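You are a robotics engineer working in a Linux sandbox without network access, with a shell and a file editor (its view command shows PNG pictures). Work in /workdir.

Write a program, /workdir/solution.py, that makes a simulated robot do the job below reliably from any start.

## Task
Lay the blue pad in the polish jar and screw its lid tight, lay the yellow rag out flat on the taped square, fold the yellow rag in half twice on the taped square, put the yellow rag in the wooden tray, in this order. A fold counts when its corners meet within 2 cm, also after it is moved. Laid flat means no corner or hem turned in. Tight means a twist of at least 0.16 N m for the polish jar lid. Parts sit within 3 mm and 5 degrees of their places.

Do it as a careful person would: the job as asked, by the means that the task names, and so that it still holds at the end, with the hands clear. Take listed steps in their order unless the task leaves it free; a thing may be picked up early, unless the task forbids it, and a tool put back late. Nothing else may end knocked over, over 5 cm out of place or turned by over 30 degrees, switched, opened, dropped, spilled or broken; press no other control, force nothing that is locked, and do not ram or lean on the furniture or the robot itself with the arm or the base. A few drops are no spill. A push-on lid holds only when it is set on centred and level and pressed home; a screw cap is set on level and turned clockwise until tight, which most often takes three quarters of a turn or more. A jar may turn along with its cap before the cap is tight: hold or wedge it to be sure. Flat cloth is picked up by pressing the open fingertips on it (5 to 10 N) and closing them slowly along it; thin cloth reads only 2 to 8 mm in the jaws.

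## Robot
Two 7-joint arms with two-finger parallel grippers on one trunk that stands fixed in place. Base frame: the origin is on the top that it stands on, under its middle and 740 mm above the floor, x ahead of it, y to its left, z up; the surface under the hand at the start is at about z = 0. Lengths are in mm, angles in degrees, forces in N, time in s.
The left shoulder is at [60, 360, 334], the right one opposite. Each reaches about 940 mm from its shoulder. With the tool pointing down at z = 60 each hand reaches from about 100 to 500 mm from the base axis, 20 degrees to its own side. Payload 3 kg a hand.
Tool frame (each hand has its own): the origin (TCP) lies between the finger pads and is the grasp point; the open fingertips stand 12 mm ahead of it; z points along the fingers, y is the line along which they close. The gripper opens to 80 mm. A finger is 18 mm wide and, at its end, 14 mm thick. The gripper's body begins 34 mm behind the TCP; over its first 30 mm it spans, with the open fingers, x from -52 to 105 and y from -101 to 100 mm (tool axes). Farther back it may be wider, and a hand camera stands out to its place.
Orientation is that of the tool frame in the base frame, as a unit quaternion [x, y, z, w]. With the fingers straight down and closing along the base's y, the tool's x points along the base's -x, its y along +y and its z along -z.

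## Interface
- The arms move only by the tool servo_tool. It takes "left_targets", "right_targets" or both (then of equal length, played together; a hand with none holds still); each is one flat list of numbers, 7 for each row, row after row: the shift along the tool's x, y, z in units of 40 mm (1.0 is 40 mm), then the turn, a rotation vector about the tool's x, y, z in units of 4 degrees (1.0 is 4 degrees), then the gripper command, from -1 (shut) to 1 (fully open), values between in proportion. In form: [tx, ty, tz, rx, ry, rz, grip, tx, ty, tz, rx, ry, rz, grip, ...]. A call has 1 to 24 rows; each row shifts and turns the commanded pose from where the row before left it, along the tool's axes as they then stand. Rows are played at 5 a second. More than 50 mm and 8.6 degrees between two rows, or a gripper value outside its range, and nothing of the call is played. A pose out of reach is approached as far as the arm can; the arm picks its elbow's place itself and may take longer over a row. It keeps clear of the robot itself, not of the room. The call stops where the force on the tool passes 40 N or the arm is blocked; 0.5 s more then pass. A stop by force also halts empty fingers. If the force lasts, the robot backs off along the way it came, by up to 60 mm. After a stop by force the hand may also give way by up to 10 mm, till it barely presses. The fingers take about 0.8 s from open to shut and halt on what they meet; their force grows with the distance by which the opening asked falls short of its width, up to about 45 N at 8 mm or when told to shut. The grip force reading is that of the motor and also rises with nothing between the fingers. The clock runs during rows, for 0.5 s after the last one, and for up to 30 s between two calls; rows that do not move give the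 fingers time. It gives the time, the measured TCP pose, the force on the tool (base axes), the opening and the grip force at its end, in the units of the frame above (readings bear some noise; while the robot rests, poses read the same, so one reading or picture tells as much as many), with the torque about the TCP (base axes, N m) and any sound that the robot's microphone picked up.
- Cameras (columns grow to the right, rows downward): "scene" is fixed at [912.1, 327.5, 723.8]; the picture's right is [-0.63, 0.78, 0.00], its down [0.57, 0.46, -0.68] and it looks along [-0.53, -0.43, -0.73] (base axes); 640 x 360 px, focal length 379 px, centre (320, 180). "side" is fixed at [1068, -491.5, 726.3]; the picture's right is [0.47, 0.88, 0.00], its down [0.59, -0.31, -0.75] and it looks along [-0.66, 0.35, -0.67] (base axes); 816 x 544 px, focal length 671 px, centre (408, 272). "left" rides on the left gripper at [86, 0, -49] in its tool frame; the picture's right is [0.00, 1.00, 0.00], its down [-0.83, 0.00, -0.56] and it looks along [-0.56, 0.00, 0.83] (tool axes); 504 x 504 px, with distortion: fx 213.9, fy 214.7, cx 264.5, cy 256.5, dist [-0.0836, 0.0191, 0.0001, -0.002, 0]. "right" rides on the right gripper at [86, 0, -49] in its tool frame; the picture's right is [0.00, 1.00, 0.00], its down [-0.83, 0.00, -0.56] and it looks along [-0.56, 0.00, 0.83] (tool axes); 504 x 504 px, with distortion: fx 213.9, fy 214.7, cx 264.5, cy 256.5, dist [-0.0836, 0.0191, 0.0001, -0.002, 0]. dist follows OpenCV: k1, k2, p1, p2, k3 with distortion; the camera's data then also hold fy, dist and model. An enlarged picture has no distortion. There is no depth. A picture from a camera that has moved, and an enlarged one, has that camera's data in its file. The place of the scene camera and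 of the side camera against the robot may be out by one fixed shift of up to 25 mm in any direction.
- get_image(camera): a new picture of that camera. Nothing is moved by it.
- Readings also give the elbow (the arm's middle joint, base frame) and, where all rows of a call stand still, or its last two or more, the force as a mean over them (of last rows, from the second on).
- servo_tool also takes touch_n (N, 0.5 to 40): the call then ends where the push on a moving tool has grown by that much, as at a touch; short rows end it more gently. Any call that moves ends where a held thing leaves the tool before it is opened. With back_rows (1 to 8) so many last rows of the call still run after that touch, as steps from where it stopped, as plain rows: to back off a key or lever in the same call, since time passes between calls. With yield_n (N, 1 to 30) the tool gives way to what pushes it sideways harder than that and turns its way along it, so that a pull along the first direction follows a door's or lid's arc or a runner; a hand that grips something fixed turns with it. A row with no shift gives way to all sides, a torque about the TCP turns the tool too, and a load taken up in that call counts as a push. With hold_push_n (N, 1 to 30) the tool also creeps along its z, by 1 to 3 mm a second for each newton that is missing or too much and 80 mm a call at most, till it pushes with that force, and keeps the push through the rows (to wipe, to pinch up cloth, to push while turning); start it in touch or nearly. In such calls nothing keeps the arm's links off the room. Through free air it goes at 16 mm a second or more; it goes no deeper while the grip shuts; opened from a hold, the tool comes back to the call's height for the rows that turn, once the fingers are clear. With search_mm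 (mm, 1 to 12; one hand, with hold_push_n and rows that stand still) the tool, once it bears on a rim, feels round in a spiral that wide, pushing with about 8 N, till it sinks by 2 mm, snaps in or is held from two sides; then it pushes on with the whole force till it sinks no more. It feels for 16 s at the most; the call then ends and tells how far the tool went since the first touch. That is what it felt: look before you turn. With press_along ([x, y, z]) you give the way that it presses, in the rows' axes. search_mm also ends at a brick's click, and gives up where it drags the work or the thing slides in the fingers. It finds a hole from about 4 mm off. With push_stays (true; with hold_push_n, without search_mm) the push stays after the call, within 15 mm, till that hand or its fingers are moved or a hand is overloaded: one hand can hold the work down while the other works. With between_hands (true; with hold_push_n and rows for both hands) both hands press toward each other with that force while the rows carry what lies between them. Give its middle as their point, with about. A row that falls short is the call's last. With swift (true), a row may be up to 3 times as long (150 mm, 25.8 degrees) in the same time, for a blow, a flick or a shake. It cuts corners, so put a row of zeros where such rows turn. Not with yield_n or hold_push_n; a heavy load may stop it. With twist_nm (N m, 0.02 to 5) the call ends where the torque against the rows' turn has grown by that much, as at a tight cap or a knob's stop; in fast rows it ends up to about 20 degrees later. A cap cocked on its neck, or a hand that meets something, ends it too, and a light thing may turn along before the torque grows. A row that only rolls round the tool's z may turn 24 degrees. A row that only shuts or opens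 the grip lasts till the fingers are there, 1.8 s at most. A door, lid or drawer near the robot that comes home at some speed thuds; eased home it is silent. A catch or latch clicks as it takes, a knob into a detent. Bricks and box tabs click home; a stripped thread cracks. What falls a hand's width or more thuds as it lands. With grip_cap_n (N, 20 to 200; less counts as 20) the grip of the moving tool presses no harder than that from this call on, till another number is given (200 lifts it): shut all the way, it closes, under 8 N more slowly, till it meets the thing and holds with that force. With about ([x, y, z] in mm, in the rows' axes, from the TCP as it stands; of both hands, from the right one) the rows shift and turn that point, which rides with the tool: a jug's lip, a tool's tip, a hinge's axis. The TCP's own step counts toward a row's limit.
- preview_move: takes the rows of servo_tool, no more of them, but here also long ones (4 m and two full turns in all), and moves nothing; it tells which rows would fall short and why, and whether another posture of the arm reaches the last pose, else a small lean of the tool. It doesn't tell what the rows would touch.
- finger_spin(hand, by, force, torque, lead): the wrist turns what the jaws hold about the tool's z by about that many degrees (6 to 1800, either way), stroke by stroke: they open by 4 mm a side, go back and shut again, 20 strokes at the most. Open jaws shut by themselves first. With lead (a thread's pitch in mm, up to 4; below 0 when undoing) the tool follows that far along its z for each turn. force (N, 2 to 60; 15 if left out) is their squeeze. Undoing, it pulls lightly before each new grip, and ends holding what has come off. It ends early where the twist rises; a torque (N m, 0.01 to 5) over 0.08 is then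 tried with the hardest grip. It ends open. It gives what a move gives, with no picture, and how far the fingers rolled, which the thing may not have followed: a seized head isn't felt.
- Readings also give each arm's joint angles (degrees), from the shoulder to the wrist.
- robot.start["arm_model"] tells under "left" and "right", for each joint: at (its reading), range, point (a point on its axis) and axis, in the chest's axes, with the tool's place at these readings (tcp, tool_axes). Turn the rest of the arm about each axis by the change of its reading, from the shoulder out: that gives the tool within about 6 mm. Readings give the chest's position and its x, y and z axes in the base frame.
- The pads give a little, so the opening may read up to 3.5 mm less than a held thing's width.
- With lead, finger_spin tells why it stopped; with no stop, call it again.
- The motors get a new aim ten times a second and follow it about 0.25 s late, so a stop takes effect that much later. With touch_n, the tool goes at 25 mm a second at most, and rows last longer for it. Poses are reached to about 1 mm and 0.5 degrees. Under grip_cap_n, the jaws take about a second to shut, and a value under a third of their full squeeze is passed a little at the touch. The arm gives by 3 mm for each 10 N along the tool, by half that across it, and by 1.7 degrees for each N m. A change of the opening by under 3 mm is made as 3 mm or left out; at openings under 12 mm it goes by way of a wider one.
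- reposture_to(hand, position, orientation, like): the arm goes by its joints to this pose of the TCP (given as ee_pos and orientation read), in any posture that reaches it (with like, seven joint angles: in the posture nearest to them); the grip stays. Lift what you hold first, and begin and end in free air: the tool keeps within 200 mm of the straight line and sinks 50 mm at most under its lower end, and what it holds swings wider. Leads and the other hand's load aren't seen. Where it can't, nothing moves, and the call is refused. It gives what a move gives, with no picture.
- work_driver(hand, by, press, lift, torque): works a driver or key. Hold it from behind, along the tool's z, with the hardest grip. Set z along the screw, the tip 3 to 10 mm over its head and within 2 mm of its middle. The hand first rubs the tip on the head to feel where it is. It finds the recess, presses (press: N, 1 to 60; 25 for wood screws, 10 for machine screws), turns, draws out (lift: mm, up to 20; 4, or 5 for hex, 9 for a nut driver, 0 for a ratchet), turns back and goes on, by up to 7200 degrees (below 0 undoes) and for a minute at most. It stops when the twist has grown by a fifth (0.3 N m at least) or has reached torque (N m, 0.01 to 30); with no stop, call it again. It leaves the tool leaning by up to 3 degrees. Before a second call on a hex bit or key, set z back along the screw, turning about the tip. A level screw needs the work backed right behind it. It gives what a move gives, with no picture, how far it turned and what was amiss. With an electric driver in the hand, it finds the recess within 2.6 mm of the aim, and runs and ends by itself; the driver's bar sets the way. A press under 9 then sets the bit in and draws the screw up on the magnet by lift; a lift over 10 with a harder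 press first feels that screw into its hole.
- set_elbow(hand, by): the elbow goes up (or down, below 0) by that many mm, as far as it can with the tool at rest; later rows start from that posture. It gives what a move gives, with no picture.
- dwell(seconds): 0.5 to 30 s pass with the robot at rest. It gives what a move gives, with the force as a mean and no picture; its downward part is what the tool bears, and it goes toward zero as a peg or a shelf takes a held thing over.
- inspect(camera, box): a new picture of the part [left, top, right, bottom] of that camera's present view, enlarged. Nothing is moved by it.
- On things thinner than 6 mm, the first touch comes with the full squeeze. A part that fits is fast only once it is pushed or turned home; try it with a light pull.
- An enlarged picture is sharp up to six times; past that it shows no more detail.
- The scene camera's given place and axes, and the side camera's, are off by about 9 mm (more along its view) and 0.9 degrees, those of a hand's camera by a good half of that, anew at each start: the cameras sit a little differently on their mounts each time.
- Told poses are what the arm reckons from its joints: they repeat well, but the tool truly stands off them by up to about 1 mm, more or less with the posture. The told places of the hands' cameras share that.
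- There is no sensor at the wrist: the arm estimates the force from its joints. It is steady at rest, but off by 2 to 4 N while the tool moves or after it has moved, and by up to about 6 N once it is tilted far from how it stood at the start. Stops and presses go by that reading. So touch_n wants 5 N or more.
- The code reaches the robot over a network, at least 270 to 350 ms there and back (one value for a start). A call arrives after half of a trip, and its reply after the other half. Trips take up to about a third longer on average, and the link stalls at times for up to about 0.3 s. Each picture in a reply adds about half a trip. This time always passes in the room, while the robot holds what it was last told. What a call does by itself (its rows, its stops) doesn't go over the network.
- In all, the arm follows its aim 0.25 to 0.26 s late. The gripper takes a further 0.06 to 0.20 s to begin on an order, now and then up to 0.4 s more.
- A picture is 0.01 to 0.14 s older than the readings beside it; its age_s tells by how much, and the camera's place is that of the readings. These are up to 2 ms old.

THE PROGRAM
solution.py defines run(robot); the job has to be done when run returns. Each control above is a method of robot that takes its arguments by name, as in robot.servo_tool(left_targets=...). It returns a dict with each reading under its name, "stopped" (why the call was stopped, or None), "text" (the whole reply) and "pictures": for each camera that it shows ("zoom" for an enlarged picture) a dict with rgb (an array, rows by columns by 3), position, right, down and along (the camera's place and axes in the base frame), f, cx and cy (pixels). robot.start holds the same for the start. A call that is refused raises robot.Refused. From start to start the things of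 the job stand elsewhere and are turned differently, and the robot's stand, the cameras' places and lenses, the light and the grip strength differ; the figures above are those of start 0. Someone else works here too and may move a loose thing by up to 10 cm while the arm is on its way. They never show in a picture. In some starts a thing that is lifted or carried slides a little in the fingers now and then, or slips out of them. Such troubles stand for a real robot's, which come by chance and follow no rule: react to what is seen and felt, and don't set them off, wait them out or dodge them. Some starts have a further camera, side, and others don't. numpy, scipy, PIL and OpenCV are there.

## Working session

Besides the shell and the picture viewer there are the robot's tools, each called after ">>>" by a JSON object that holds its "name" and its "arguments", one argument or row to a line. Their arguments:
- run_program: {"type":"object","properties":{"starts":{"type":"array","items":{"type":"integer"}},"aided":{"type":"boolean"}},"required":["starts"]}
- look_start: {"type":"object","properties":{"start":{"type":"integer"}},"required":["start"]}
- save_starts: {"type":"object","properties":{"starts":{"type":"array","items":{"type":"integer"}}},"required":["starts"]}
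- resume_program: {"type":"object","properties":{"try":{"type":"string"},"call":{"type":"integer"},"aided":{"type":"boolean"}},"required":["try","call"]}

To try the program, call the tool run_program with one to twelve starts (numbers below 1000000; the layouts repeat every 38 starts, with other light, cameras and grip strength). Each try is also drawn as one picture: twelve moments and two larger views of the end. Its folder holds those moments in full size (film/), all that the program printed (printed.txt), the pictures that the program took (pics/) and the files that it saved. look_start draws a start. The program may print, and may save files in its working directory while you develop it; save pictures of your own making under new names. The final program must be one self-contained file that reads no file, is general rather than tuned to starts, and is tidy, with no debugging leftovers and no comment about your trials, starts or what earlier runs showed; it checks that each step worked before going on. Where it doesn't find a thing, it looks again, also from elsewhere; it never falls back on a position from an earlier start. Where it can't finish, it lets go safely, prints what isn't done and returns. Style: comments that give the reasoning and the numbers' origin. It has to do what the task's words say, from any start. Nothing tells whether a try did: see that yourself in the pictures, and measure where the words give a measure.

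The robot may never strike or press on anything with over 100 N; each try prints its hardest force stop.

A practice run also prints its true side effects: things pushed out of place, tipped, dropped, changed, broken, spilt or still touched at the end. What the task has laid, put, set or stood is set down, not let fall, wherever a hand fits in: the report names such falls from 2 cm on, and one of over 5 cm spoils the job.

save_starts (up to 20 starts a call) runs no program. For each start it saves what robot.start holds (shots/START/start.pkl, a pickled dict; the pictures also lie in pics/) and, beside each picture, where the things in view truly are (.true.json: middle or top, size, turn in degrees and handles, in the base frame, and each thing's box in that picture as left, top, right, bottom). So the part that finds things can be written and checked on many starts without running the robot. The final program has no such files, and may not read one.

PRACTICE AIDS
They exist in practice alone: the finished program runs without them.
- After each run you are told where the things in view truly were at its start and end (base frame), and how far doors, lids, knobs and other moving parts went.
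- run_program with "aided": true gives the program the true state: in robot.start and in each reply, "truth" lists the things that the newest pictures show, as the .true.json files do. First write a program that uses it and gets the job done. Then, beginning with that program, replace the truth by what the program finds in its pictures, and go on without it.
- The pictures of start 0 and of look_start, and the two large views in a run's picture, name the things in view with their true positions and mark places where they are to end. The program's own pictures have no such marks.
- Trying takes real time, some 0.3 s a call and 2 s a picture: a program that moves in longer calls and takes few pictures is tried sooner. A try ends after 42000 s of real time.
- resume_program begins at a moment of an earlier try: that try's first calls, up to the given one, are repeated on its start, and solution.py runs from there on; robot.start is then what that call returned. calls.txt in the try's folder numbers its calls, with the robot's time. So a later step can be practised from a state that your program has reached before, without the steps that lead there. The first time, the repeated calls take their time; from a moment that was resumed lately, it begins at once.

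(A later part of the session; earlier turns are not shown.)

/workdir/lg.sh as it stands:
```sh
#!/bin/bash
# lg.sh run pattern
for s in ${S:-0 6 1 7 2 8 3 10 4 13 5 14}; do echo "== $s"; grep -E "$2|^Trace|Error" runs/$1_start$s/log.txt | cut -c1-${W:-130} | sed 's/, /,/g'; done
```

```bash
cd /workdir; S="0 1 2 3 4 5 6 7 8 10 13 14" W=135 ./lg.sh 032 "VAR|  G |hang z|  F2 |slid|P3 w|TRAY|cut"
```

```text
== 0
VAR 0 ci 153 slide 0 ins 36 zt 70
  G seed 25/25 f-5 n2 sk2 | guide 61/58 f-3 n2 sk4 | w4.6 81/79 f-4 n2 sk1
  hang z [38.0,34.0,30.0,35.0] y [-203.0,-192.0,-194.0,-199.0]
  F2 u[11,0,-8,-5] v[-14,0,-7,-11] max 20 top 23.0
  P3 w 4.0 u[10,0,-7,-4] v[-14,0,-6,-11] max 19
  TRAY u[1,0,-4,-4] v[-10,0,-6,-5] max 10 [[-79,-73]] [7.0,9.0,10.0,14.0]
== 1
VAR 1 ci 153 slide 1 ins 36 zt 70
    cut 10 stopped in row 7 (right hand): the force on the tool passed its limit at 40 N (the readings are from after the
  G seed 25/27 f-7 n0 sk0 | guide 43/46 f-7 n0 sk2 | pin 43/46 f-7 n0 sk2 | w5.2 81/78 f-4 n3 sk0
  hang z [41.0,23.0,23.0,42.0] y [-200.0,-175.0,-178.0,-199.0]
  F2 u[29,0,-6,11] v[-34,0,-15,-35] max 44 top 29.0
  slid u[39,0,0,22] v[-22,0,-16,-34] max 44 ang 21 [[-173,58]]
  P3 w 2.4 u[29,0,-5,19] v[-34,0,-16,-42] max 46
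  TRAY u[29,0,0,32] v[-37,0,-8,-38] max 49 [[-114,-45]] [7.0,16.0,25.0,13.0]
== 2
VAR 2 ci 153 slide 0 ins 36 zt 100
  G seed 27/27 f-7 n3 sk5 | pin 29/27 f-6 n4 sk5 | w4.3 104/91 f-5 n14 sk4
  hang z [31.0,30.0,27.0,51.0] y [-194.0,-183.0,-194.0,-209.0]
  F2 u[10,0,-10,10] v[-15,0,-19,-35] max 36 top 31.0
  P3 w 3.5 u[8,0,-10,21] v[-15,0,-17,-23] max 32
  TRAY u[2,0,-4,31] v[-15,0,-7,-14] max 35 [[-84,-41]] [7.0,9.0,10.0,13.0]
== 3
VAR 0 ci 159 slide 1 ins 36 zt 100
  G seed 16/13 f-4 n3 sk4 | guide 48/44 f-3 n3 sk9 | w3.6 81/55 f11 n10 sk13
  hang z [32.0,18.0,14.0,35.0] y [-189.0,-167.0,-183.0,-197.0]
  F2 u[20,0,-7,10] v[-24,0,-23,-39] max 40 top 25.0
  slid u[31,0,11,37] v[-3,0,-21,-22] max 43 ang 41 [[-209,58]]
  P3 w 3.9 u[22,0,-4,19] v[-22,0,-24,-41] max 44
  TRAY u[0,0,1,27] v[-15,0,-13,-28] max 38 [[-81,-67]] [7.0,9.0,8.0,10.0]
== 4
VAR 1 ci 159 slide 0 ins 36 zt 70
  G seed 29/26 f-5 n4 sk0 | guide 49/46 f-5 n4 sk-1 | pin 51/48 f-4 n3 sk-2 | w4.4 85/54 f11 n15 sk-3
  hang z [43.0,24.0,21.0,44.0] y [-205.0,-183.0,-191.0,-205.0]
  F2 u[31,0,-7,13] v[-32,0,-15,-30] max 44 top 29.0
  P3 w 3.1 u[29,0,-7,17] v[-33,0,-15,-30] max 43
  TRAY u[-2,0,-4,24] v[-11,0,-13,-31] max 39 [[-88,-51]] [7.0,9.0,8.0,10.0]
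== 5
VAR 2 ci 159 slide 1 ins 36 zt 70
  G seed 40/38 f-4 n2 sk0 | pin 40/38 f-4 n2 sk0 | w4.2 123/90 f10 n18 sk0
  hang z [51.0,31.0,28.0,55.0] y [-210.0,-188.0,-194.0,-210.0]
  F2 u[28,0,-9,13] v[-27,0,-8,-22] max 41 top 32.0
  slid u[38,0,0,25] v[4,0,-13,-7] max 41 ang -40 [[-233,-23]]
  P3 w 3.4 u[24,0,7,14] v[28,0,13,45] max 57
  TRAY u[-7,0,216,221] v[-1,0,-15,3] max 228 [[-104,-66]] [39.0,32.0,25.0,48.0]
== 6
VAR 0 ci 153 slide 0 ins 48 zt 100
  G seed 24/22 f-6 n5 sk2 | guide 58/54 f-5 n6 sk3 | w4.3 85/78 f-4 n6 sk0
  hang z [36.0,33.0,30.0,39.0] y [-201.0,-193.0,-198.0,-203.0]
  F2 u[13,0,-5,0] v[-14,0,-12,-16] max 19 top 28.0
  P3 w 6.2 u[13,0,-5,1] v[-14,0,-12,-15] max 19
  TRAY u[6,0,-2,-1] v[-9,0,-11,-10] max 12 [[-92,-65]] [7.0,8.0,8.0,15.0]
== 7
VAR 1 ci 153 slide 1 ins 48 zt 100
  G seed 24/24 f-5 n1 sk4 | guide 44/44 f-5 n1 sk5 | pin 44/44 f-5 n1 sk5 | w4.9 80/77 f-4 n3 sk2
  hang z [43.0,25.0,24.0,45.0] y [-203.0,-180.0,-183.0,-203.0]
  F2 u[31,0,-4,13] v[-35,0,-9,-31] max 46 top 30.0
  slid u[39,0,8,45] v[26,0,-6,18] max 48 ang -3 [[-253,-76]]
  P3 w 2.2 u[32,0,10,42] v[33,0,-4,43] max 60
  TRAY u[46,0,4,242] v[-9,0,-10,27] max 244 [[-136,-107]] [45.0,32.0,35.0,7.0]
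== 8
VAR 2 ci 153 slide 0 ins 48 zt 70
  G seed 20/20 f-5 n1 sk-2 | pin 20/20 f-5 n1 sk-2 | w14.3 82/72 f-5 n11 sk-5
  hang z [28.0,27.0,11.0,28.0] y [-186.0,-181.0,-163.0,-183.0]
  F2 u[2,0,-15,-4] v[-4,0,12,-5] max 23 top 28.0
  P3 w 3.4 u[1,0,-13,6] v[-4,0,13,-7] max 28
  TRAY u[-12,0,-6,15] v[1,0,15,3] max 28 [[-68,-80]] [7.0,9.0,10.0,16.0]
== 10
VAR 0 ci 159 slide 1 ins 48 zt 70
    cut 30 stopped in row 3 (right hand): the force on the tool passed its limit at 40 N (the readings are from after the
== 13
VAR 1 ci 159 slide 0 ins 48 zt 100
  G seed 24/22 f-6 n4 sk-2 | guide 44/42 f-6 n4 sk-1 | pin 44/42 f-6 n4 sk-2 | w5.0 80/50 f9 n16 sk0
  hang z [43.0,25.0,21.0,44.0] y [-210.0,-186.0,-194.0,-209.0]
  F2 u[27,0,-7,13] v[-29,0,-10,-24] max 39 top 31.0
  P3 w 3.8 u[24,0,-7,17] v[-31,0,-9,-23] max 39
  TRAY u[17,0,-3,27] v[-25,0,-9,-17] max 33 [[-95,-62]] [7.0,7.0,7.0,14.0]
== 14
VAR 2 ci 159 slide 1 ins 48 zt 100
    cut 10 stopped in row 7 (right hand): the force on the tool passed its limit at 40 N (the readings are from after the
  G seed 23/21 f-5 n3 sk10 | pin 23/21 f-5 n3 sk10 | w6.7 113/88 f-4 n25 sk3
  hang z [30.0,31.0,27.0,49.0] y [-183.0,-175.0,-196.0,-202.0]
  F2 u[5,0,-10,8] v[-5,0,-30,-38] max 38 top 37.0
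  slid u[7,0,-1,16] v[-4,0,-32,-35] max 38 ang 13 [[-160,21]]
  P3 w 6.7 u[6,0,-9,4] v[-5,0,-30,-37] max 37
  TRAY u[0,0,-1,2] v[-4,0,-12,-13] max 14 [[-75,-60]] [7.0,9.0,12.0,14.0]
```

```bash
cd /workdir; cat src/head.py src/geo.py src/rig.py src/dev.py src/e10.py
```

```text
import re

import cv2
import numpy as np
from scipy import ndimage
from scipy.optimize import least_squares
from scipy.spatial.transform import Rotation as Rot

HANDS = ("left", "right")
UP = np.array([0.0, 0.0, 1.0])


def heading(degrees):
    """Unit vectors on the table for these angles from the x axis."""
    radians = np.radians(degrees)
    return np.stack([np.cos(radians), np.sin(radians)], -1)


def bearing(vector):
    return float(np.degrees(np.arctan2(vector[1], vector[0])))


def wrap(degrees, middle=0.0):
    return (degrees - middle + 180) % 360 - 180 + middle


def length(vector):
    return float(np.linalg.norm(vector))


def unit(vector):
    return np.asarray(vector, float) / max(length(vector), 1e-9)


def at(xy, z):
    return np.array([xy[0], xy[1], z], float)


def turn(axis, degrees):
    return Rot.from_rotvec(unit(axis) * degrees, degrees=True).as_matrix()


def halfway(a, b):
    return a @ Rot.from_rotvec(Rot.from_matrix(a.T @ b).as_rotvec() / 2).as_matrix()


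def down(yaw, pitch=0.0):
    """The tool pointing down, with its camera on the side opposite to `yaw` and the jaws
    closing across it. A pitch above 0 tips the fingers toward the camera's side."""
    return turn(UP, yaw) @ turn((0, 1, 0), pitch) @ np.diag([-1.0, 1.0, -1.0])
# Joint 7 gives each hand about 330 degrees of yaw over the bench; these are the middles.
YAW_MIDDLE = {"left": -100.0, "right": 52.0}


class Rig:
    """The two arms, moved by goals in the base frame. A goal is (position, axes, opening);
    what is None or left out stays. Rows count from the pose last asked for, not from the
    measured one, so that pose is tracked here."""

    def __init__(self, robot):
        self.robot, self.now = robot, robot.start
        self.opening = {hand: self.width(hand) for hand in HANDS}
        self.aim = {}
        self.sync()

    def pos(self, hand):
        return np.array(self.now[hand + "_ee_pos"], float)

    def axes(self, hand):
        return Rot.from_quat(self.now[hand + "_orientation"]).as_matrix()

    def width(self, hand):
        return float(self.now[hand + "_width"])

    def force(self, hand):
        return np.array(self.now[hand + "_force"], float)

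    def sync(self, hands=HANDS):
        for hand in hands:
            self.aim[hand] = (self.pos(hand), self.axes(hand))

    @staticmethod
    def split(hand, axes):
        """An orientation as a yaw within the hand's range and a lean (rotation vector)."""
        yaw = wrap(bearing((axes[1, 1], -axes[0, 1])), YAW_MIDDLE[hand])
        return yaw, Rot.from_matrix(down(yaw).T @ axes).as_rotvec(degrees=True)

    def yaw(self, hand):
        return self.split(hand, self.aim[hand][1])[0]

    def play(self, paths, **options):
        """Plays poses (position, axes, opening), one a row. False if cut short."""
        first = 0
        while first < len(next(iter(paths.values()))):
            targets = {}
            for hand, path in paths.items():
                rows = []
                for pos, axes, opening in path[first:first + 24]:
                    last_pos, last_axes = self.aim[hand]
                    rows += [*(last_axes.T @ (pos - last_pos) / 40),
                             *(Rot.from_matrix(last_axes.T @ axes).as_rotvec(degrees=True) / 4),
                             np.clip(opening / 40 - 1, -1, 1)]
                    self.aim[hand], self.opening[hand] = (pos, axes), opening
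                targets[hand + "_targets"] = [float(x) for x in rows]
            self.now = self.robot.servo_tool(**targets, **options)
            stop = self.now["stopped"] or ""
            if not stop and "out of reach" not in self.now["text"]:
                first += 24
                continue
            self.sync(paths)
            row = re.search(r"row (\d+)", stop)
            if row:
                first += int(row.group(1)) - 1
                self.opening.update({hand: path[first][2] for hand, path in paths.items()})
            if not row or "left the tool" not in stop:
                return False
            # Cloth that shifts in the jaws also sets this stop off, so the move is finished
            # (by a half step, as the arm lags) and the caller checks what is still held.
            paths = {hand: [((self.aim[hand][0] + path[first][0]) / 2,
                             halfway(self.aim[hand][1], path[first][1]), path[first][2])] + path[first:]
                     for hand, path in paths.items()}
            first = 0
        return True

    def follow(self, legs, **options):
        """Straight legs in one go. A leg maps hands to goals, and may give "step" (mm a
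        row) and "rest" (rows of standing still at its end)."""
        hands = [hand for hand in HANDS if any(hand in leg for leg in legs)]
        last = {hand: (*self.aim[hand], self.opening[hand]) for hand in hands}
        paths = {hand: [] for hand in hands}
        for leg in legs:
            count, ends = 1, {}
            for hand in hands:
                goal = (*leg.get(hand, ()), None, None, None)
                pos, axes, opening = (old if new is None else new for old, new in zip(last[hand], goal))
                a, b = (np.r_[p, np.hstack(self.split(hand, r))] for p, r in (last[hand][:2], (pos, axes)))
                ends[hand] = (a, b, opening)
                # A row may be 50 mm and 8.6 degrees long.
                count = max(count, int(np.ceil(length(b[:3] - a[:3]) / leg.get("step", 45) - 1e-6)),
                            int(np.ceil(length(b[3:] - a[3:]) / 7.5)))
            for hand, (a, b, opening) in ends.items():
                for share in np.minimum(np.arange(1, count + leg.get("rest", 0) + 1) / count, 1):
                    x = a + (b - a) * share
                    axes = down(x[3]) @ Rot.from_rotvec(x[4:], degrees=True).as_matrix()
                    paths[hand].append((x[:3], axes, opening))
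                last[hand] = paths[hand][-1]
        return self.play(paths, **options)

    def move(self, **leg):
        return self.follow([leg])


import builtins, os
def start_no(): return int(os.getcwd().split('start')[-1].split('_')[0])
_log=open('log.txt','a')
def print(*a):
    builtins.print(*a,file=_log,flush=True)
def rag(r):
    t=[t for t in r.get('truth',[]) if t['name']=='yellow rag']
    return t[0] if t else None
def ragp(r):
    t=rag(r)
    return f"RAG {[[int(x) for x in c] for c in t['own_corners']]} open {t['lies_open']} top {t['top_z']}" if t else 'RAG none'

_play=Rig.play
def _logged(self,paths,**o):
    ok=_play(self,paths,**o)
    if not ok: print('    cut',int(self.now['time']),(self.now['stopped'] or 'reach')[:110])
    return ok
Rig.play=_logged
np.set_printoptions(precision=0, suppress=True, linewidth=200)
def show(g,tag,hs=HANDS):
    r=g.now; print(tag,int(r['time']),*[f"{h[0]} z{r[h+'_ee_pos'][2]} F{r[h+'_force'][2]} w{r[h+'_width']} g{r[h+'_finger_force']}" for h in hs],(r.get('stopped') or '')[11:50], 'SHORT' if 'out of reach' in r['text'] else '')
def pinch(g,goals,w,press):
    g.move(**{h:(at(xy,60),down(yaw),w) for h,(xy,yaw) in goals.items()})
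    Z=lambda f:14.8-f/1.9
    leg=lambda z,w,**k:dict({h:(at(xy,z),None,w) for h,(xy,yaw) in goals.items()},**k)
    g.follow([leg(24,w,step=20),leg(17,w,step=4),leg(Z(press),w,step=1,rest=1)]); show(g,' down')
    for k in range(5):
        now=max(g.width(h) for h in goals); f=press
        if g.now['stopped'] and 'force' in g.now['stopped']: f=2
        legs=[leg(Z(f),now,step=1)] if g.now['stopped'] else []
        legs+=[leg(Z(f)+0.05*(-1)**i,x) for i,x in enumerate(np.arange(w-8,11,-8).tolist()+[0]) if x<now-3 or x==0]
        if g.follow(legs): break
        show(g,' STOP')
    show(g,' pinch')
def look(g,e,tag):
    c=e.square.centre
    g.move(right=(at(c+[15,0],340),down(0,30),80),left=(at(c+[-30,370],330),down(-45),80))
    v=e.view('right'); t=rag(e.reply); o=Outline(v,Grid(c,260))
    print(tag,ragp(e.reply).replace(', ',','),spread(t) if tag!='FLAT' else ''); print('  seen',o.corners.astype(int).tolist(),int(o.area)); return o,t
def spread(t):
    C=np.array(t['own_corners']); return [round(float(np.linalg.norm(C[i]-C[j]))) for i,j in ((0,1),(2,3),(0,3),(1,2),(0,2),(1,3))]
def lay(g,base,way,total,L,var,zend):
    leg=lambda d,z,**k:dict({h:(at(p+way*(d-total),z),) for h,p in base.items()},**k)
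    if var==0: pre=leg(0,L+10,step=30,rest=3); legs=[leg(84,L-34,step=48)]
    else: pre=leg(88,L+20,step=30,rest=3); legs=[leg(0,L+12,step=48),leg(35,L-21,step=49),leg(80,L-40,step=49)]
    g.follow([pre])
    g.follow(legs+[leg(total-25,zend+8,step=25),leg(total,zend,step=12)]); show(g,' lay')
def release(g,hands,w,shift=0):
    g.follow([dict({h:(None,None,w) for h in hands},rest=1),{h:(g.aim[h][0]+[0,0,70],) for h in hands}])
def flatten(g,e,zr=60,sep=280):
    c=np.array([334,-226.]); d=np.array([1,1])/2**.5
    g.move(left=(at([500,60],250),down(-90)),right=(at([400,-260],250),down(45)))
    pinch(g,{'right':(c+25*d,45),'left':(np.array([484,-48.]),-160)},60,3)
    both=lambda x,z,tilt=0,**kw: dict(right=(np.array([x,-140-sep/2,z]),turn((0,1,0),-tilt)@down(45)),left=(np.array([x,-140+sep/2,z]),turn((0,1,0),-tilt)@down(-45)),**kw)
    g.follow([dict(right=(g.aim['right'][0]+[15,0,50],),left=(g.aim['left'][0]+[0,0,50],),step=25),dict(right=(at([600,-265],370),down(45)),left=(at([600,-15],370),down(-45)),step=35),both(600,370,step=10)])
    if not g.follow([both(750,370,25,step=30,rest=2),both(750,300,25,step=25,rest=1),both(640,290,step=25),both(360,zr+20,step=30),both(338,zr,step=10)]): raise Exception('lay')
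    g.follow([dict(right=(None,None,60),left=(None,None,60),rest=3),dict(right=(g.aim['right'][0]+[40,0,60],),left=(g.aim['left'][0]+[0,0,60],))])
    return look(g,e,'FLAT')
def fold1(g,e,o,shift,var=2):
    n,_=o.middle(1,14); f,_=o.middle(3,14); u=unit(f-n); v=np.array([-u[1],u[0]]); a=bearing(u); n=n-shift*v; f=f-shift*v
    g.move(right=(at(f-[0,60],200),down(a+180)),left=(at(n+[0,100],200),down(a)))
    pinch(g,{'right':(f,a+180),'left':(n,a)},60,6)
    hf=np.linalg.norm(f-n)/2; m=np.array([480,-56.])
    g.follow([dict(right=(at(f,200),),left=(at(n,200),),step=25),dict(right=(at([480+hf,-140],200),down(180)),left=(at([480-hf,-140],200),down(0)),step=25)])
    lay(g,{'right':m+[hf,0],'left':m-[hf,0]},np.array([0,1.]),250,165,var,22)
    release(g,HANDS,40)
    g.move(right=(at([600,-300],250),down(90)),left=(at([400,100],250),down(-45)))
    return look(g,e,'FOLD1')
def run(robot):
    try: main(robot)
    except Exception:
        import traceback; print(traceback.format_exc())
```

```bash
cd /workdir; cat src/e12.py src/e13.py src/e14.py src/e15.py; cat runs/032_start10/log.txt | cut -c1-200
```

```text
def stage(g,tag,P=None,half=170):
    cam='side' if 'side' in g.robot.start['pictures'] else 'scene'
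    V=View(g.robot.start['pictures'].get(cam) or dict(rgb=np.zeros((360,640,3)),position=[912,327,724],right=[-.63,.78,0],down=[.57,.46,-.68],along=[-.53,-.43,-.73],f=379,cx=320,cy=180)); P=np.array(P if P is not None else [480,-140,60.])
    c=V.project(P); r=half*V.focal[0]/length(P-V.pos); H,W=V.rgb.shape[:2]
    c=np.clip(c,[r,r*.75],[W-r-1,H-r*.75-1])
    t=rag(g.robot.inspect(camera=cam,box=[int(x) for x in (c[0]-r,c[1]-r*.75,c[0]+r,c[1]+r*.75)]))
    if not t: print(tag,'none'); return None
    C=np.array(t['own_corners'],float); print(tag,str(C.astype(int).tolist()).replace(' ',''),'top',t['top_z'],spread(t)); return C
def pinch3(g,goals,press,st=8,tag=''):
    # goals: hand -> (contact xy, yaw, tilt, opening, slide vector while closing)
    P={}
    for h,(xy,yaw,tilt,w,slide) in goals.items():
        R=down(yaw,-tilt); c=R@np.array([9. if tilt else 0,0,14.3]); P[h]=[at(xy,0)-c,R,w,at(slide,0) if slide is not None else np.zeros(3)]
    leg=lambda dz,x=99,**k:dict({h:(p+[0,0,dz]+s*(1-min(x,w)/w),R,min(x,w)) for h,(p,R,w,s) in P.items()},**k)
    w=max(p[2] for p in P.values())
    for k in range(3):
        g.follow([leg(45),leg(12,step=20),leg(4.5,step=4)] if k==0 else [leg(12,rest=3),leg(4.5,step=4)])
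        dz=0.5-press/1.9
        ok=g.follow([leg(dz,step=1,rest=1)])
        print('  ',tag,'down',*[f"{h[0]} z{g.pos(h)[2]-P[h][0][2]:.1f} F{g.force(h)[2]}" for h in goals])
        for j in range(3):
            if not ok and 'force' in (g.now['stopped'] or ''): break
            now=max(g.width(h) for h in goals)
            legs=[leg(dz,now,step=1)] if not ok else []
            ok=g.follow(legs+[leg(dz+JIT*(-1)**i,x) for i,x in enumerate(np.arange(w-st,11,-st).tolist()+[0]) if x<now-2 or x==0])
            if ok: break
        if ok: break
        show(g,'   STOP'); press=max(press-2,2)
    print('  ',tag,'held',*[f"{h[0]} w{g.width(h)}" for h in goals])
    return {h:(p+s,R) for h,(p,R,w,s) in P.items()}
def lay2(g,base,way,total,L,rl,tag,zend=24):
    # base: hand -> (xy, axes, dz)
    ax=np.cross(UP,at(way,0))
    leg=lambda d,z,r=0,**k:dict({h:(at(p+way*(d-total),z+dz),turn(ax,r)@R) for h,(p,R,dz) in base.items()},**k)
    mid=np.mean([b[0] for b in base.values()],0)
    if rl: zend=max(zend,100*np.sin(np.radians(rl))-34*np.cos(np.radians(rl))+10)
    assert g.follow([leg(88,L+20,step=30,rest=3)]),'pre'
    stage(g,tag+' hang',at(mid+way*(88-total),90),200)
    ok=g.follow([leg(0,L+12,step=48),leg(35,L-21,step=49),leg(80,L-40,step=49),leg(total-25,zend+8,rl,step=25),leg(total,zend,rl,step=12)]); show(g,' lay')
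    assert ok,'lay'
    stage(g,tag+' laid',at(mid-way*70,20))
    g.follow([dict({h:(None,None,36) for h in base},rest=1),{h:(g.aim[h][0]-g.aim[h][1][:,2]*45+[0,0,10],) for h in base}|{'step':20},{h:(g.aim[h][0]+[0,0,110],R) for h,(p,R,dz) in base.items()}])
    return stage(g,tag+' free',at(mid-way*70,20))
def flatten2(g,zr=60,sep=280):
    c=np.array([334,-226.]); d=np.array([1,1])/2**.5
    g.move(left=(at([500,60],200),down(-160),60),right=(at([380,-240],200),down(45),60))
    pinch4(g,{'right':(c+25*d,45,0,60,None),'left':(np.array([484,-48.]),-160,0,60,None)},3.5,8,'P0')
    both=lambda x,z,tilt=0,**kw: dict(right=(np.array([x,-140-sep/2,z]),turn((0,1,0),-tilt)@down(45)),left=(np.array([x,-140+sep/2,z]),turn((0,1,0),-tilt)@down(-45)),**kw)
    assert g.follow([dict(right=(g.aim['right'][0]+[15,0,50],),left=(g.aim['left'][0]+[0,0,50],),step=25),dict(right=(at([600,-265],370),down(45)),left=(at([600,-15],370),down(-45)),step=35),both(600,370,step=10),
      both(750,370,25,step=30,rest=2),both(750,300,25,step=25,rest=1),both(640,290,step=25),both(360,zr+20,step=30),both(338,zr,step=10)])
    g.follow([dict(right=(None,None,60),left=(None,None,60),rest=3),dict(right=(g.aim['right'][0]+[40,0,60],),left=(g.aim['left'][0]+[0,0,60],)),
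       dict(right=(at([520,-300],200),down(110)),left=(at([330,20],200),down(0))),dict(right=(at([650,-160],120),down(180)),left=(at([300,-120],120),down(0)))])
    return stage(g,'FLAT',half=270)
def foldA(g,C,w1):
    C=C[:,:2]; n=(C[2]+C[3])/2; f=(C[0]+C[1])/2; u=unit(f-n); a=bearing(u); n=n+14*u; f=f-14*u
    pinch4(g,{'left':(n,a,0,w1,None),'right':(f,a+180,0,w1,None)},6,8,'P1')
    hf=length(f-n)/2; m=np.array([480,-90.])
    g.follow([dict(right=(at(f,200),),left=(at(n,200),),step=25),dict(right=(at([480+hf,-140],200),down(180)),left=(at([480-hf,-140],200),down(0)),step=25)])
    return lay2(g,{'right':(m+[hf,0],down(180),0),'left':(m-[hf,0],down(0),0)},np.array([0,1.]),230,173,0,'F1',22)

def pinch4(g,goals,press,st,tag):
    P={}
    for k in range(3):
        P.update(pinch3(g,goals,press,st,tag))
        for j in range(3):
            if g.follow([{h:(P[h][0]+[0,0,5],P[h][1],0) for h in goals}|{'step':2.5}]): break
            show(g,'   STOP up')
        goals={h:x for h,x in goals.items() if g.width(h)<1.7}
        if not goals: break
        press+=1.5
    return P
JIT=0.15
def go(g,legs):
    for i in range(3):
        if g.follow(legs): return
    raise Exception('go')
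def rel(C,o,u):
    v=np.array([-u[1],u[0]]); return str(np.round((C[:,:2]-o)@np.array([u,v]).T).astype(int).tolist()).replace(' ','')
def fold2(g,C,wc,h,wh,press=4,ci=153,hi=14,roll=30,bias=0,biasc=0,st=4):
    u=unit(C[0]+C[1]-C[2]-C[3]); v=np.array([-u[1],u[0]]); a=bearing(v); bot=(C[1]+C[2])/2; bot=bot+u*((C.mean(0)-bot)@u)
    cre=bot+v*ci+u*biasc; hem=bot+v*hi+u*bias
    go(g,[dict(right=(at(hem-v*60,130),down(a),wh),left=(at(cre+v*60,130),down(a+180),wc))]); g.move(right=(at(hem,60),),left=(at(cre,60),))
    P=pinch3(g,{'left':(cre,a+180,0,wc,None)},5,8,'PC')
    q=length(cre-hem); pl=P['left'][0]
    back=q-np.sqrt(q*q-h*h); hem=hem+v*back
    g.follow([dict(left=(pl+[0,0,h],),right=(at(hem,60),),step=8,rest=1)]); g.robot.get_image(camera='right')
    P.update(pinch3(g,{'right':(hem,a,0,wh,None)},press,st,'PH'))
    pr=P['right'][0]; dz=(wc-wh)/2
    g.follow([dict(right=(pr+at(-v*back*.8,40),),left=(pl+[0,0,max(h,40)],),step=12,rest=1)]); print('  P2',ragp(g.robot.get_image(camera='right')))
    hf=q/2-1; L=173+(40-wc)/2
    def leg(x,z,r=0,share=0,**k):
        R=turn((0,1,0),r)
        return dict(right=(np.array([x+dz*share,-110-hf,z+dz*(1-share)]),R@down(90)),left=(np.array([x,-110+hf,z]),R@down(-90)),**k)
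    x0=350; zend=max(24,100*np.sin(np.radians(roll))-34*np.cos(np.radians(roll))+12)
    g.follow([dict(right=(pr+at(-v*back,L+25+dz),),left=(pl+[0,0,L+25],),step=25),leg(x0+88,L+36,step=25,rest=3)])
    H=stage(g,'F2 hang',[440,-110,90],200); g.robot.get_image(camera='right')
    assert g.follow([leg(x0,L+28,step=48),leg(x0+35,L-5,step=49),leg(x0+80,L-26,step=49),leg(x0+L+32,zend+8,roll,1,step=25),leg(x0+L+60,zend,roll,1,step=12)]),'lay'
    stage(g,'F2 laid',[500,-110,20])
    p={k:g.aim[k][0] for k in HANDS}
    g.follow([dict({k:(None,None,30) for k in HANDS},rest=1),dict({k:(p[k]+[35,0,30],) for k in HANDS},step=15),dict(right=(p['right']+[30,-60,110],down(90)),left=(p['left']+[0,150,140],down(-90)))])
    C=stage(g,'F2 free',[500,-110,20]); return C,(p['left'][:2]+p['right'][:2])/2
def carry(g,C,flip,ins=40):
    tray=[x for x in g.robot.start['truth'] if x['name']=='wooden tray'][0]; tc=np.array((tray.get('top') or tray['centre'])[:2]); ta=tray['yaw']+180
    c=C[:,:2].mean(0)+[183,78]; inw=np.array([-1.,0]); w=ins+12; p=c+inw*(ins-w/2); yaw=-90 if flip else 90
    go(g,[dict(right=(at(p,100),down(yaw),w),left=(at([450,200],250),))])
    P=pinch3(g,{'right':(p,yaw,0,w,inw*(w/2-2))},4,4,'P3'); C=stage(g,'P3',at(p+inw*60,20))
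    way=heading(ta); L=205-ins; p=P['right'][0]; end=112-18-ins+112+12
    Q=lambda d,z,**kw:dict(right=(at(tc+way*(d-112),z),down(ta+90)),**kw)
    assert g.follow([dict(right=(at(p+[-60,0,0],L+65),),step=25),Q(-45,L+65,step=30,rest=2)])
    stage(g,'T hang',at(tc-way*150,130),200)
    assert g.follow([Q(-45,L+20,step=20),Q(15,L+12,step=20),Q(end-10,42,step=20),Q(end,30,step=10)])
    g.follow([dict(right=(g.aim['right'][0]+at(way*6,0),None,20),rest=1),dict(right=(g.aim['right'][0]+at(way*16,40),),step=12)])
    g.move(right=(at(tc-[10,0],280),down(0,30),80)); t=rag(g.robot.get_image(camera='right'))
    print('TRAY',rel(np.array(t['own_corners']),tc,way),[c[2] for c in t['own_corners']],t['top_z'],spread(t))
def carry2(g,C,w,ins=18,pitch=60):
    tray=[x for x in g.robot.start['truth'] if x['name']=='wooden tray'][0]; tc=np.array((tray.get('top') or tray['centre'])[:2]); ta=tray['yaw']+180
    p=np.array([C[:,0].mean()+180-ins,-112.])
    go(g,[dict(right=(at(p,100),down(180),w),left=(at([450,200],250),))]); g.robot.get_image(camera='right')
    P=pinch3(g,{'right':(p,180,0,w,None)},3,4,'P3'); C=stage(g,'P3',at(p-[60,0],20))
    way=heading(ta); L=188-ins; end=112+L-92
    Q=lambda d,z,r,**kw:dict(right=(at(tc+way*(d-112),z),down(ta-180,r)),**kw)
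    assert g.follow([dict(right=(at(p-[25,0],80),down(180,pitch*.6)),step=15),dict(right=(at(p-[110,0],L+55),down(180,pitch)),step=25),Q(-45,L+55,pitch,step=30,rest=2)])
    stage(g,'T hang',at(tc-way*150,130),200)
    assert g.follow([Q(-45,L+22,pitch,step=20),Q(15,L+14,pitch,step=20),Q(end-25,75,pitch*.6,step=20),Q(end,26,0,step=12)])
    stage(g,'T laid',at(tc,20))
    g.follow([dict(right=(None,None,w+8),rest=2),dict(right=(g.aim['right'][0]+[0,0,50],),step=12)])
    g.move(right=(at(tc-[10,0],280),down(0,30),80)); t=rag(g.robot.get_image(camera='right'))
    print('TRAY',rel(np.array(t['own_corners']),tc,way),[c[2] for c in t['own_corners']],t['top_z'],spread(t))
def corners(g,cam='right'):
    return np.array(rag(g.robot.get_image(camera=cam))['own_corners'],float)
def offs(C,u):
    v=np.array([-u[1],u[0]]); D=(C[:,:2]-C[1,:2])@np.array([u,v]).T
    return 'u'+str(np.round(D[:,0]).astype(int).tolist()).replace(' ','')+' v'+str(np.round(D[:,1]).astype(int).tolist()).replace(' ','')+' max %d'%max(length(a-b) for a in C for b in C)
def closeup(g,c,yaw=45,z0=0):
    g.move(right=(at(c,55+z0),down(yaw,-25),80))
    V=View(g.robot.get_image(camera='right')['pictures']['right']); p=V.project(at(c,4+z0))
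    g.robot.inspect(camera='right',box=[int(x) for x in np.clip([p[0]-100,p[1]-110,p[0]+100,p[1]+90],0,503)])
def layfold(g,pr,pl,L,roll=30):
    hf=length(pr[:2]-pl[:2])/2; dz=pr[2]-pl[2]
    def leg(x,z,r=0,share=0,**k):
        R=turn((0,1,0),r)
        return dict(right=(np.array([x,-110-hf,z+dz*(1-share)]),R@down(90)),left=(np.array([x,-110+hf,z]),R@down(-90)),**k)
    x0=350; zend=max(24,100*np.sin(np.radians(roll))-34*np.cos(np.radians(roll))+12)
    g.follow([dict(right=(at(pr,L+25+dz),),left=(at(pl,L+25),),step=25),leg(x0+88,L+36,step=25,rest=3)])
    H=corners(g); print('  hang z',H[:,2].tolist(),'y',H[:,1].round().tolist())
    assert g.follow([leg(x0,L+28,step=48),leg(x0+35,L-5,step=49),leg(x0+80,L-26,step=49),leg(x0+L+32,zend+8,roll,1,step=25),leg(x0+L+60,zend,roll,1,step=12)]),'lay'
    p={k:g.aim[k][0] for k in HANDS}
    g.follow([dict({k:(None,None,30) for k in HANDS},rest=1),dict({k:(p[k]+[35,0,30],) for k in HANDS},step=15),dict(right=(p['right']+[30,-60,110],down(90)),left=(p['left']+[0,150,140],down(-90)))])
    C=stage(g,'F2 free',[500,-110,20]); print('  F2',offs(C,np.array([1.,0]))); return C
def fold2b(g,C,wc,h,d,zc,ci=153,hi=14):
    u=unit(C[0]+C[1]-C[2]-C[3]); v=np.array([-u[1],u[0]]); a=bearing(v); bot=(C[1]+C[2])/2; bot=bot+u*((C.mean(0)-bot)@u)
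    cre=bot+v*ci-2*u; hem=bot+v*hi
    go(g,[dict(right=(at(hem-v*60,130),down(a),80),left=(at(cre+v*60,130),down(a+180),wc))]); g.move(right=(at(hem,85),),left=(at(cre,60),))
    P=pinch3(g,{'left':(cre,a+180,0,wc,None)},5,8,'PC')
    q=length(cre-hem); pl=P['left'][0]; back=q-np.sqrt(q*q-(h*.8)**2)
    def rep(tag):
        K=corners(g); print(' ',tag,'gather T %d B %d'%(376-length(K[0]-K[3]),372-length(K[1]-K[2])),rel(K,bot,u)); return K
    for dd in (0,d/2,d):
        g.follow([dict(left=(pl+at(v*dd,h),),right=(at(hem+v*(back+dd),85),),step=8,rest=1)]); K=rep('pull %d'%dd)
    pl=pl+at(v*d,h); hem=hem+v*(back+d); hem=hem+u*((K[:,:2].mean(0)-hem)@u)
    g.follow([dict(right=(at(hem,zc),),step=15,rest=1)]); g.robot.get_image(camera='right')
    g.follow([dict(right=(None,None,w)) for w in (60,40,24,0)]); rep('clamp w%.1f'%g.width('right'))
    pr=at(hem-v*back*.8,zc+25); pl=at(pl,zc+25)
    g.follow([dict(right=(pr,),left=(pl,),step=10,rest=1)]); rep('up')
    return layfold(g,pr,pl,153)
VAR 0 ci 159 slide 1 ins 48 zt 70
   P0 down r z-0.2 F3.1 l z-0.4 F2.9
    cut 30 stopped in row 3 (right hand): the force on the tool passed its limit at 40 N (the readings are from after the
   STOP 30 l z14.4 F0.9 w2.8 g3.6 r z13.8 F0.3 w3.1 g3.9 row 3 (right hand): the force on the to 
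   P0 down r z0.9 F0.3 l z0.1 F0.9
   P0 held r w3.1 l w3.7
FLAT [[648,-328,1],[654,5,2],[289,0,18],[277,-305,1]] top 20.0 [333, 306, 372, 365, 487, 488]
   P1 down l z-0.3 F3.6 r z-0.1 F0.3
   P1 held l w0.0 r w2.5
   P1 down l z-0.2 F3.9
   P1 held l w1.9
F1 hang [[664,-255,32],[675,-206,39],[314,-226,3],[297,-260,74]] top 198.0 [51, 81, 369, 363, 352, 383]
 lay 96 l z22.3 F0.9 w1.9 g20.9 r z24.8 F-0.3 w2.5 g24.4  
F1 laid [[665,-242,3],[685,-229,1],[310,-259,1],[292,-193,3]] top 27.0 [24, 68, 376, 376, 355, 395]
F1 free [[664,-243,3],[685,-230,1],[310,-259,2],[291,-201,3]] top 17.0 [25, 61, 375, 376, 354, 395]
```

```bash
cd /workdir; cat src/view.py src/tape.py src/eyes.py src/ragsee.py; cat mock.py
```

```text
class View:
    """One picture with its camera. `mount` (3 angles in degrees, 3 shifts in mm, in
    the camera's axes) corrects the told pose for the way the camera really sits."""

    def __init__(self, picture, mount=None):
        self.rgb = np.asarray(picture["rgb"], np.float32)
        self.told_axes = np.column_stack([picture[k] for k in ("right", "down", "along")])
        self.told_pos = np.array(picture["position"], float)
        self.focal = np.array([picture["f"], picture.get("fy", picture["f"])], float)
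        self.centre = np.array([picture["cx"], picture["cy"]], float)
        self.dist = np.array(picture.get("dist", np.zeros(5)), float)
        self.remount(np.zeros(6) if mount is None else mount)

    def remount(self, mount):
        self.axes = self.told_axes @ Rot.from_rotvec(mount[:3], degrees=True).as_matrix()
        self.pos = self.told_pos + self.told_axes @ mount[3:]

    def project(self, points):
        local = (np.asarray(points, float) - self.pos) @ self.axes
        depth = np.maximum(local[..., 2], 1e-3)
        x, y = local[..., 0] / depth, local[..., 1] / depth
        k1, k2, p1, p2, k3 = self.dist
        r2 = np.minimum(x * x + y * y, 6.0)  # the lens model holds only inside the picture
        k = 1 + k1 * r2 + k2 * r2 ** 2 + k3 * r2 ** 3
        bent = np.stack([x * k + 2 * p1 * x * y + p2 * (r2 + 2 * x * x),
                         y * k + p1 * (r2 + 2 * y * y) + 2 * p2 * x * y], -1)
        return np.clip(bent * self.focal + self.centre, -1e4, 1e4)

    def flat_pixels(self, pixels):
        """Pixels as directions [x, y, 1] in the camera's axes."""
        bent = ((np.asarray(pixels, float) - self.centre) / self.focal).reshape(-1, 1, 2)
        flat = cv2.undistortPointsIter(bent, np.eye(3), self.dist, None, None,
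                                       (cv2.TERM_CRITERIA_COUNT, 30, 0)).reshape(-1, 2)
        return np.column_stack([flat, np.ones(len(flat))])

    def on_plane(self, flat, z=0.0):
        rays = flat @ self.axes.T
        return self.pos + rays * ((z - self.pos[2]) / rays[:, 2:])

    def sample(self, points, image=None):
        """Colours at points of the room (rows x columns x 3); 0 outside the picture."""
        pixels = self.project(points).astype(np.float32)
        return cv2.remap(self.rgb if image is None else image, pixels[..., 0], pixels[..., 1],
                         cv2.INTER_LINEAR)

    def plan(self, grid, z=0.0, image=None):
        """The picture as seen from straight above, on a Grid at height z."""
        return self.sample(grid.points(z), image)


class Grid:
    """A raster on the table: rows run along x, columns along y."""

    def __init__(self, centre, half, step=1.0):
        self.step = step
        self.origin = np.asarray(centre, float)[:2] - half
        self.shape = tuple(np.broadcast_to(np.round(2 * np.asarray(half) / step), 2).astype(int))

    def points(self, z=0.0):
        cells = np.stack(np.indices(self.shape), -1)
        return np.concatenate([self.place(cells), np.full(self.shape + (1,), z)], -1)

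    def place(self, cells):
        return self.origin + np.asarray(cells, float) * self.step

    def cell(self, xy):
        return (np.asarray(xy, float)[..., :2] - self.origin) / self.step
def table_colour(view):
    """The mean colour of the grey top in this picture: the camera's white balance."""
    colours = view.plan(Grid((480, -100), (200, 350), 5)).reshape(-1, 3)
    grey = np.ptp(colours, axis=1) < 0.3 * colours.max(axis=1)
    colour = np.median(colours[grey], axis=0) if grey.sum() > 50 else np.ones(3)
    return colour / colour.mean()


def blueness(colours):
    """Of white-balanced colours: the top reads 0, tape and pad 0.2, rag and wood -0.3."""
    return (colours[..., 2] - colours[..., 0]) / (colours.sum(-1) + 15)


class Square:
    """The taped square: four strips, each a line normal . p = offset on the top."""

    def __init__(self, angles, offsets):
        self.angles, self.offsets = np.array(angles, float), np.array(offsets, float)

    @property
    def normals(self):
        return heading(self.angles)

    @property
    def corners(self):
        n, d = self.normals, self.offsets
        return np.array([np.linalg.solve(n[[i - 1, i]], d[[i - 1, i]]) for i in range(4)])

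    @property
    def centre(self):
        return self.corners.mean(axis=0)

    @property
    def yaw(self):
        return float(np.mean(self.angles - [0, 90, 180, 270]))

    def margin(self, points):
        """How far the outermost point lies inside the middle line of the tape."""
        return float((self.offsets - np.asarray(points)[:, :2] @ self.normals.T).min())


def find_square(views):
    """A first fit: the turn at which the blue on the top falls into two pairs of lines."""
    grid = Grid((450, -150), (330, 450), 3)
    blue = sum((blueness(v.plan(grid)) > 0.1).astype(int) for v in views)
    points = grid.place(np.argwhere(blue >= 2))
    if len(points) < 500:
        return None
    best = (0, None)
    for yaw in np.arange(-45, 45, 1.0):
        score, lines = 0, []
        for normal in heading([yaw, yaw + 90]):
            counts = np.bincount((points @ normal + 1500).astype(int), minlength=3000)
            counts = ndimage.gaussian_filter1d(counts.astype(float), 6)
            first = counts.argmax()
            score += counts[first]
            counts[max(first - 150, 0):first + 150] = 0
            score += counts.max()
            lines.append(sorted([first - 1500, counts.argmax() - 1500]))
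        if score > best[0]:
            (x0, x1), (y0, y1) = lines
            best = (score, Square(yaw + np.array([0, 90, 180, 270]), [x1, y1, -x0, -y0]))
    return best[1]


def tape_marks(view, square):
    """Where the middle of each strip shows in a picture: (directions, strip numbers)."""
    across = np.arange(-30, 30.1, 1.0)
    corners, marks, strips = square.corners, [], []
    for i, normal in enumerate(square.normals):
        along = np.linspace(corners[i], corners[(i + 1) % 4], 40)[4:-4]
        points = along[:, None] + across[None, :, None] * normal
        colours = view.sample(np.dstack([points, np.zeros(points.shape[:2])]))
        for row, colour in zip(points, colours):
            blue = blueness(colour)
            on = np.flatnonzero(blue > blue.max() / 2)
            if blue.max() < 0.13 or not 13 <= len(on) <= 26 or np.ptp(on) >= len(on):
                continue
            a, b = on[0], on[-1]
            if a < 6 or b > len(across) - 7:
                continue
            # Bare top must show on both sides, or a finger or the rag shifts the middle.
            beside = colour[[a - 6, b + 6]]
            bright = beside.sum(-1)
            if np.abs(blueness(beside)).max() > 0.05 or bright.min() < 0.8 * bright.max():
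                continue
            weight = np.clip(blue[a - 5:b + 6] / blue.max() - 0.2, 0, 0.6)
            marks.append([*(weight @ row[a - 5:b + 6] / weight.sum()), 0.0])
            strips.append(i)
    if not marks:
        return np.zeros((0, 3)), np.zeros(0, int)
    return view.flat_pixels(view.project(marks)), np.array(strips)


def calibrate(views, square):
    """Fits both hand cameras' mounts and the square, so that every picture shows the
    tape in the same place. `views` maps a hand to its pictures."""
    mounts = np.zeros((2, 6))
    spread = np.array([0.5, 0.5, 0.5, 5.0, 5.0, 10.0])  # about the stated error of a mount
    for _ in range(2):
        seen = [(k, v, *tape_marks(v, square)) for k, hand in enumerate(HANDS) for v in views[hand]]

        def misfit(x):
            lines, errors = Square(x[12:16], x[16:20]), []
            for k, view, flat, strips in seen:
                view.remount(x[6 * k:6 * k + 6])
                spots = view.on_plane(flat)
                off = (spots[:, :2] * lines.normals[strips]).sum(-1) - lines.offsets[strips]
                errors.append(off * 350 / np.linalg.norm(spots - view.pos, axis=1))
            return np.concatenate(errors + [(x[:12].reshape(2, 6) / spread).ravel() * 0.5])

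        fit = least_squares(misfit, np.r_[mounts.ravel(), square.angles, square.offsets],
                            loss="soft_l1", f_scale=0.7)
        mounts, square = fit.x[:12].reshape(2, 6), Square(fit.x[12:16], fit.x[16:20])
        errors = misfit(fit.x)[:-12]
    return dict(zip(HANDS, mounts)), square, errors
class Eyes:
    """The hand cameras. They sit up to 2 cm off their told places, so they are first fitted
    on the tape; the fixed cameras are too far off and too often hidden to be of use."""

    # Poses (position, yaw, pitch) that show the tape from different sides and heights.
    SURVEY = ({"left": ((520, 100, 300), -20, 25), "right": ((470, -200, 300), 0, 25)},
              {"left": ((460, 60, 220), -90, 10), "right": ((480, -220, 220), 80, 10)},
              {"left": ((450, 70, 300), -160, 20), "right": ((430, -260, 300), 150, 20)})

    def __init__(self, rig):
        self.rig = rig
        views = {hand: [View(rig.robot.start["pictures"][hand])] for hand in HANDS}
        for poses in self.SURVEY:
            rig.move(**{hand: (np.array(p, float), down(yaw, pitch), 80)
                        for hand, (p, yaw, pitch) in poses.items()})
            for hand in HANDS:
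                views[hand].append(View(rig.robot.get_image(camera=hand)["pictures"][hand]))
        self.white = {hand: np.median([table_colour(v) for v in views[hand]], axis=0).astype(np.float32)
                      for hand in HANDS}
        for hand in HANDS:
            for view in views[hand]:
                view.rgb /= self.white[hand]
        square = find_square(views["left"] + views["right"])
        self.mounts, self.square, errors = calibrate(views, square)
        self.survey = views

    def view(self, hand, box=None):
        if box is None:
            reply = self.rig.robot.get_image(camera=hand)
            picture = reply["pictures"][hand]
        else:
            reply = self.rig.robot.inspect(camera=hand, box=[int(x) for x in box])
            picture = reply["pictures"]["zoom"]
        self.reply = reply
        view = View(picture, self.mounts[hand])
        view.rgb /= self.white[hand]
        return view


def yellowness(colours):
    """The rag reads 0.13; the top, the tape, the wood and the green board read about 0."""
    red, green, blue = np.moveaxis(colours, -1, 0)
    return np.minimum(2 * green - red - blue, (red - blue) / 2) / (red + green + blue + 15)


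class Outline:
    """The rag's outline on the top."""

    def __init__(self, view, grid, z=2.0, level=0.055):
        yellow = cv2.GaussianBlur(yellowness(view.plan(grid, z)), (0, 0), 1.0)
        core = ndimage.binary_opening(yellow > 0.075, iterations=2)
        mask = (yellow > level) & ndimage.binary_dilation(core, iterations=12)
        contours, _ = cv2.findContours(mask.astype(np.uint8), cv2.RETR_EXTERNAL, cv2.CHAIN_APPROX_NONE)
        contour = max(contours, key=cv2.contourArea)[:, 0, ::-1]
        self.points = grid.place(contour)
        self.area = cv2.contourArea(contour) * grid.step ** 2
        yaw = wrap(4 * cv2.minAreaRect(self.points.astype(np.float32))[2]) / 4
        # far left, near left, near right, far right
        self.corners = self.points[(self.points @ heading(yaw + np.array([45, 135, 225, 315])).T).argmax(axis=0)]

    def middle(self, side, inset=0.0):
        """The middle of a side (0 left, 1 near, 2 right, 3 far) and the way inward."""
        a, b = self.corners[side], self.corners[(side + 1) % 4]
        along = unit(b - a)
        inward = np.array([-along[1], along[0]])
        offsets = self.points - (a + b) / 2
        depth = offsets[np.abs(offsets @ along) < 25] @ inward
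        return (a + b) / 2 + (np.median(depth[depth < 50]) + inset) * inward, inward


"""Smoke test: kinematics only, pictures drawn from a fixed plan view."""
import sys,os,pickle,copy,json,numpy as np,cv2
from scipy.spatial.transform import Rotation as Rot
class Refused(Exception): pass
class Mock:
    Refused=Refused
    def __init__(s,n):
        s.start=pickle.load(open(f'/workdir/shots/{n}/start.pkl','rb')); s.t=0; s.calls=0
        s.truth=json.load(open(f'/workdir/shots/{n}/pics/000_scene.true.json'))['things']; s.start['truth']=s.truth
        for t in s.truth:
            if t['name']=='yellow rag': t['lies_open']=1; t['own_corners']=[[660,-200,1],[660,-195,1],[300,-195,1],[300,-200,1]]
        s.p={h:np.array(s.start[h+'_ee_pos'],float) for h in('left','right')}
        s.R={h:Rot.from_quat(s.start[h+'_orientation']).as_matrix() for h in s.p}; s.w={h:80 for h in s.p}
        M=np.full((1200,1600,3),120,np.uint8); s.M=M
        def box(x0,x1,y0,y1,c): M[x0:x1,y0+800:y1+800]=c
        box(275,685,-349,69,(40,90,200)); box(295,665,-329,49,(120,120,120)); box(313,647,-323,43,(220,200,60))
        for h in s.p: s.start['pictures'][h]=s.pic(h)
    def pic(s,h):
        R=s.R[h]; P=dict(position=s.p[h]+R@[86,0,-49],right=R@[0,1,0],down=R@[-.829,0,-.559],along=R@[-.559,0,.829],f=214.,cx=252.,cy=252.)
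        v,u=np.indices((504,504)); d=((u-252)/214)[...,None]*P['right']+((v-252)/214)[...,None]*P['down']+P['along']
        k=-P['position'][2]/np.minimum(d[...,2],-1e-3); X=P['position']+d*k[...,None]
        P['rgb']=cv2.remap(s.M,(X[...,1]+800).astype('f4'),X[...,0].astype('f4'),cv2.INTER_LINEAR,borderValue=(100,100,100)); return P
    def rep(s,**k):
        s.calls+=1; r=dict(time=s.t,stopped=None,text='',truth=s.truth,pictures={},**k)
        for h in s.p: r.update({h+'_ee_pos':s.p[h].round(1).tolist(),h+'_orientation':Rot.from_matrix(s.R[h]).as_quat().tolist(),h+'_width':max(s.w[h],3),h+'_force':[0,0,0],h+'_moment':[0,0,0],h+'_finger_force':1.,h+'_joint angles':[0]*7})
        return r
    def servo_tool(s,left_targets=None,right_targets=None,**o):
        for h,T in(('left',left_targets),('right',right_targets)):
            if T is None: continue
            T=np.array(T).reshape(-1,7); assert 1<=len(T)<=24; n=len(T)
            for r in T:
                m=3 if o.get('swift') else 1; roll=np.linalg.norm(r[3:5])<1e-6
                assert np.linalg.norm(r[:3])*40<=50*m and np.linalg.norm(r[3:6])*4<=(24 if roll else 8.6*m),r
                s.p[h]=s.p[h]+s.R[h]@r[:3]*40; s.R[h]=s.R[h]@Rot.from_rotvec(r[3:6]*4,degrees=True).as_matrix(); s.w[h]=(r[6]+1)*40
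        s.t+=n/5+.8; return s.rep()
    def get_image(s,camera):
        r=s.rep(); r['pictures']={camera:s.pic(camera if camera in s.p else 'right')}; return r
    def inspect(s,camera,box):
        r=s.rep(); r['pictures']={'zoom':s.pic(camera if camera in s.p else 'right')}; return r
    def dwell(s,seconds): return s.rep()
    def preview_move(s,**k): return s.rep()
if __name__=='__main__':
    n=int(sys.argv[1]) if len(sys.argv)>1 else 0
    d=f'/tmp/mock_start{n}'; os.makedirs(d,exist_ok=True); os.chdir(d); open('log.txt','w')
    G={}; exec(compile(open('/workdir/solution.py').read(),'solution.py','exec'),G); m=Mock(n); G['run'](m); print('mock ok',m.calls,'calls',round(m.t),'s')
```

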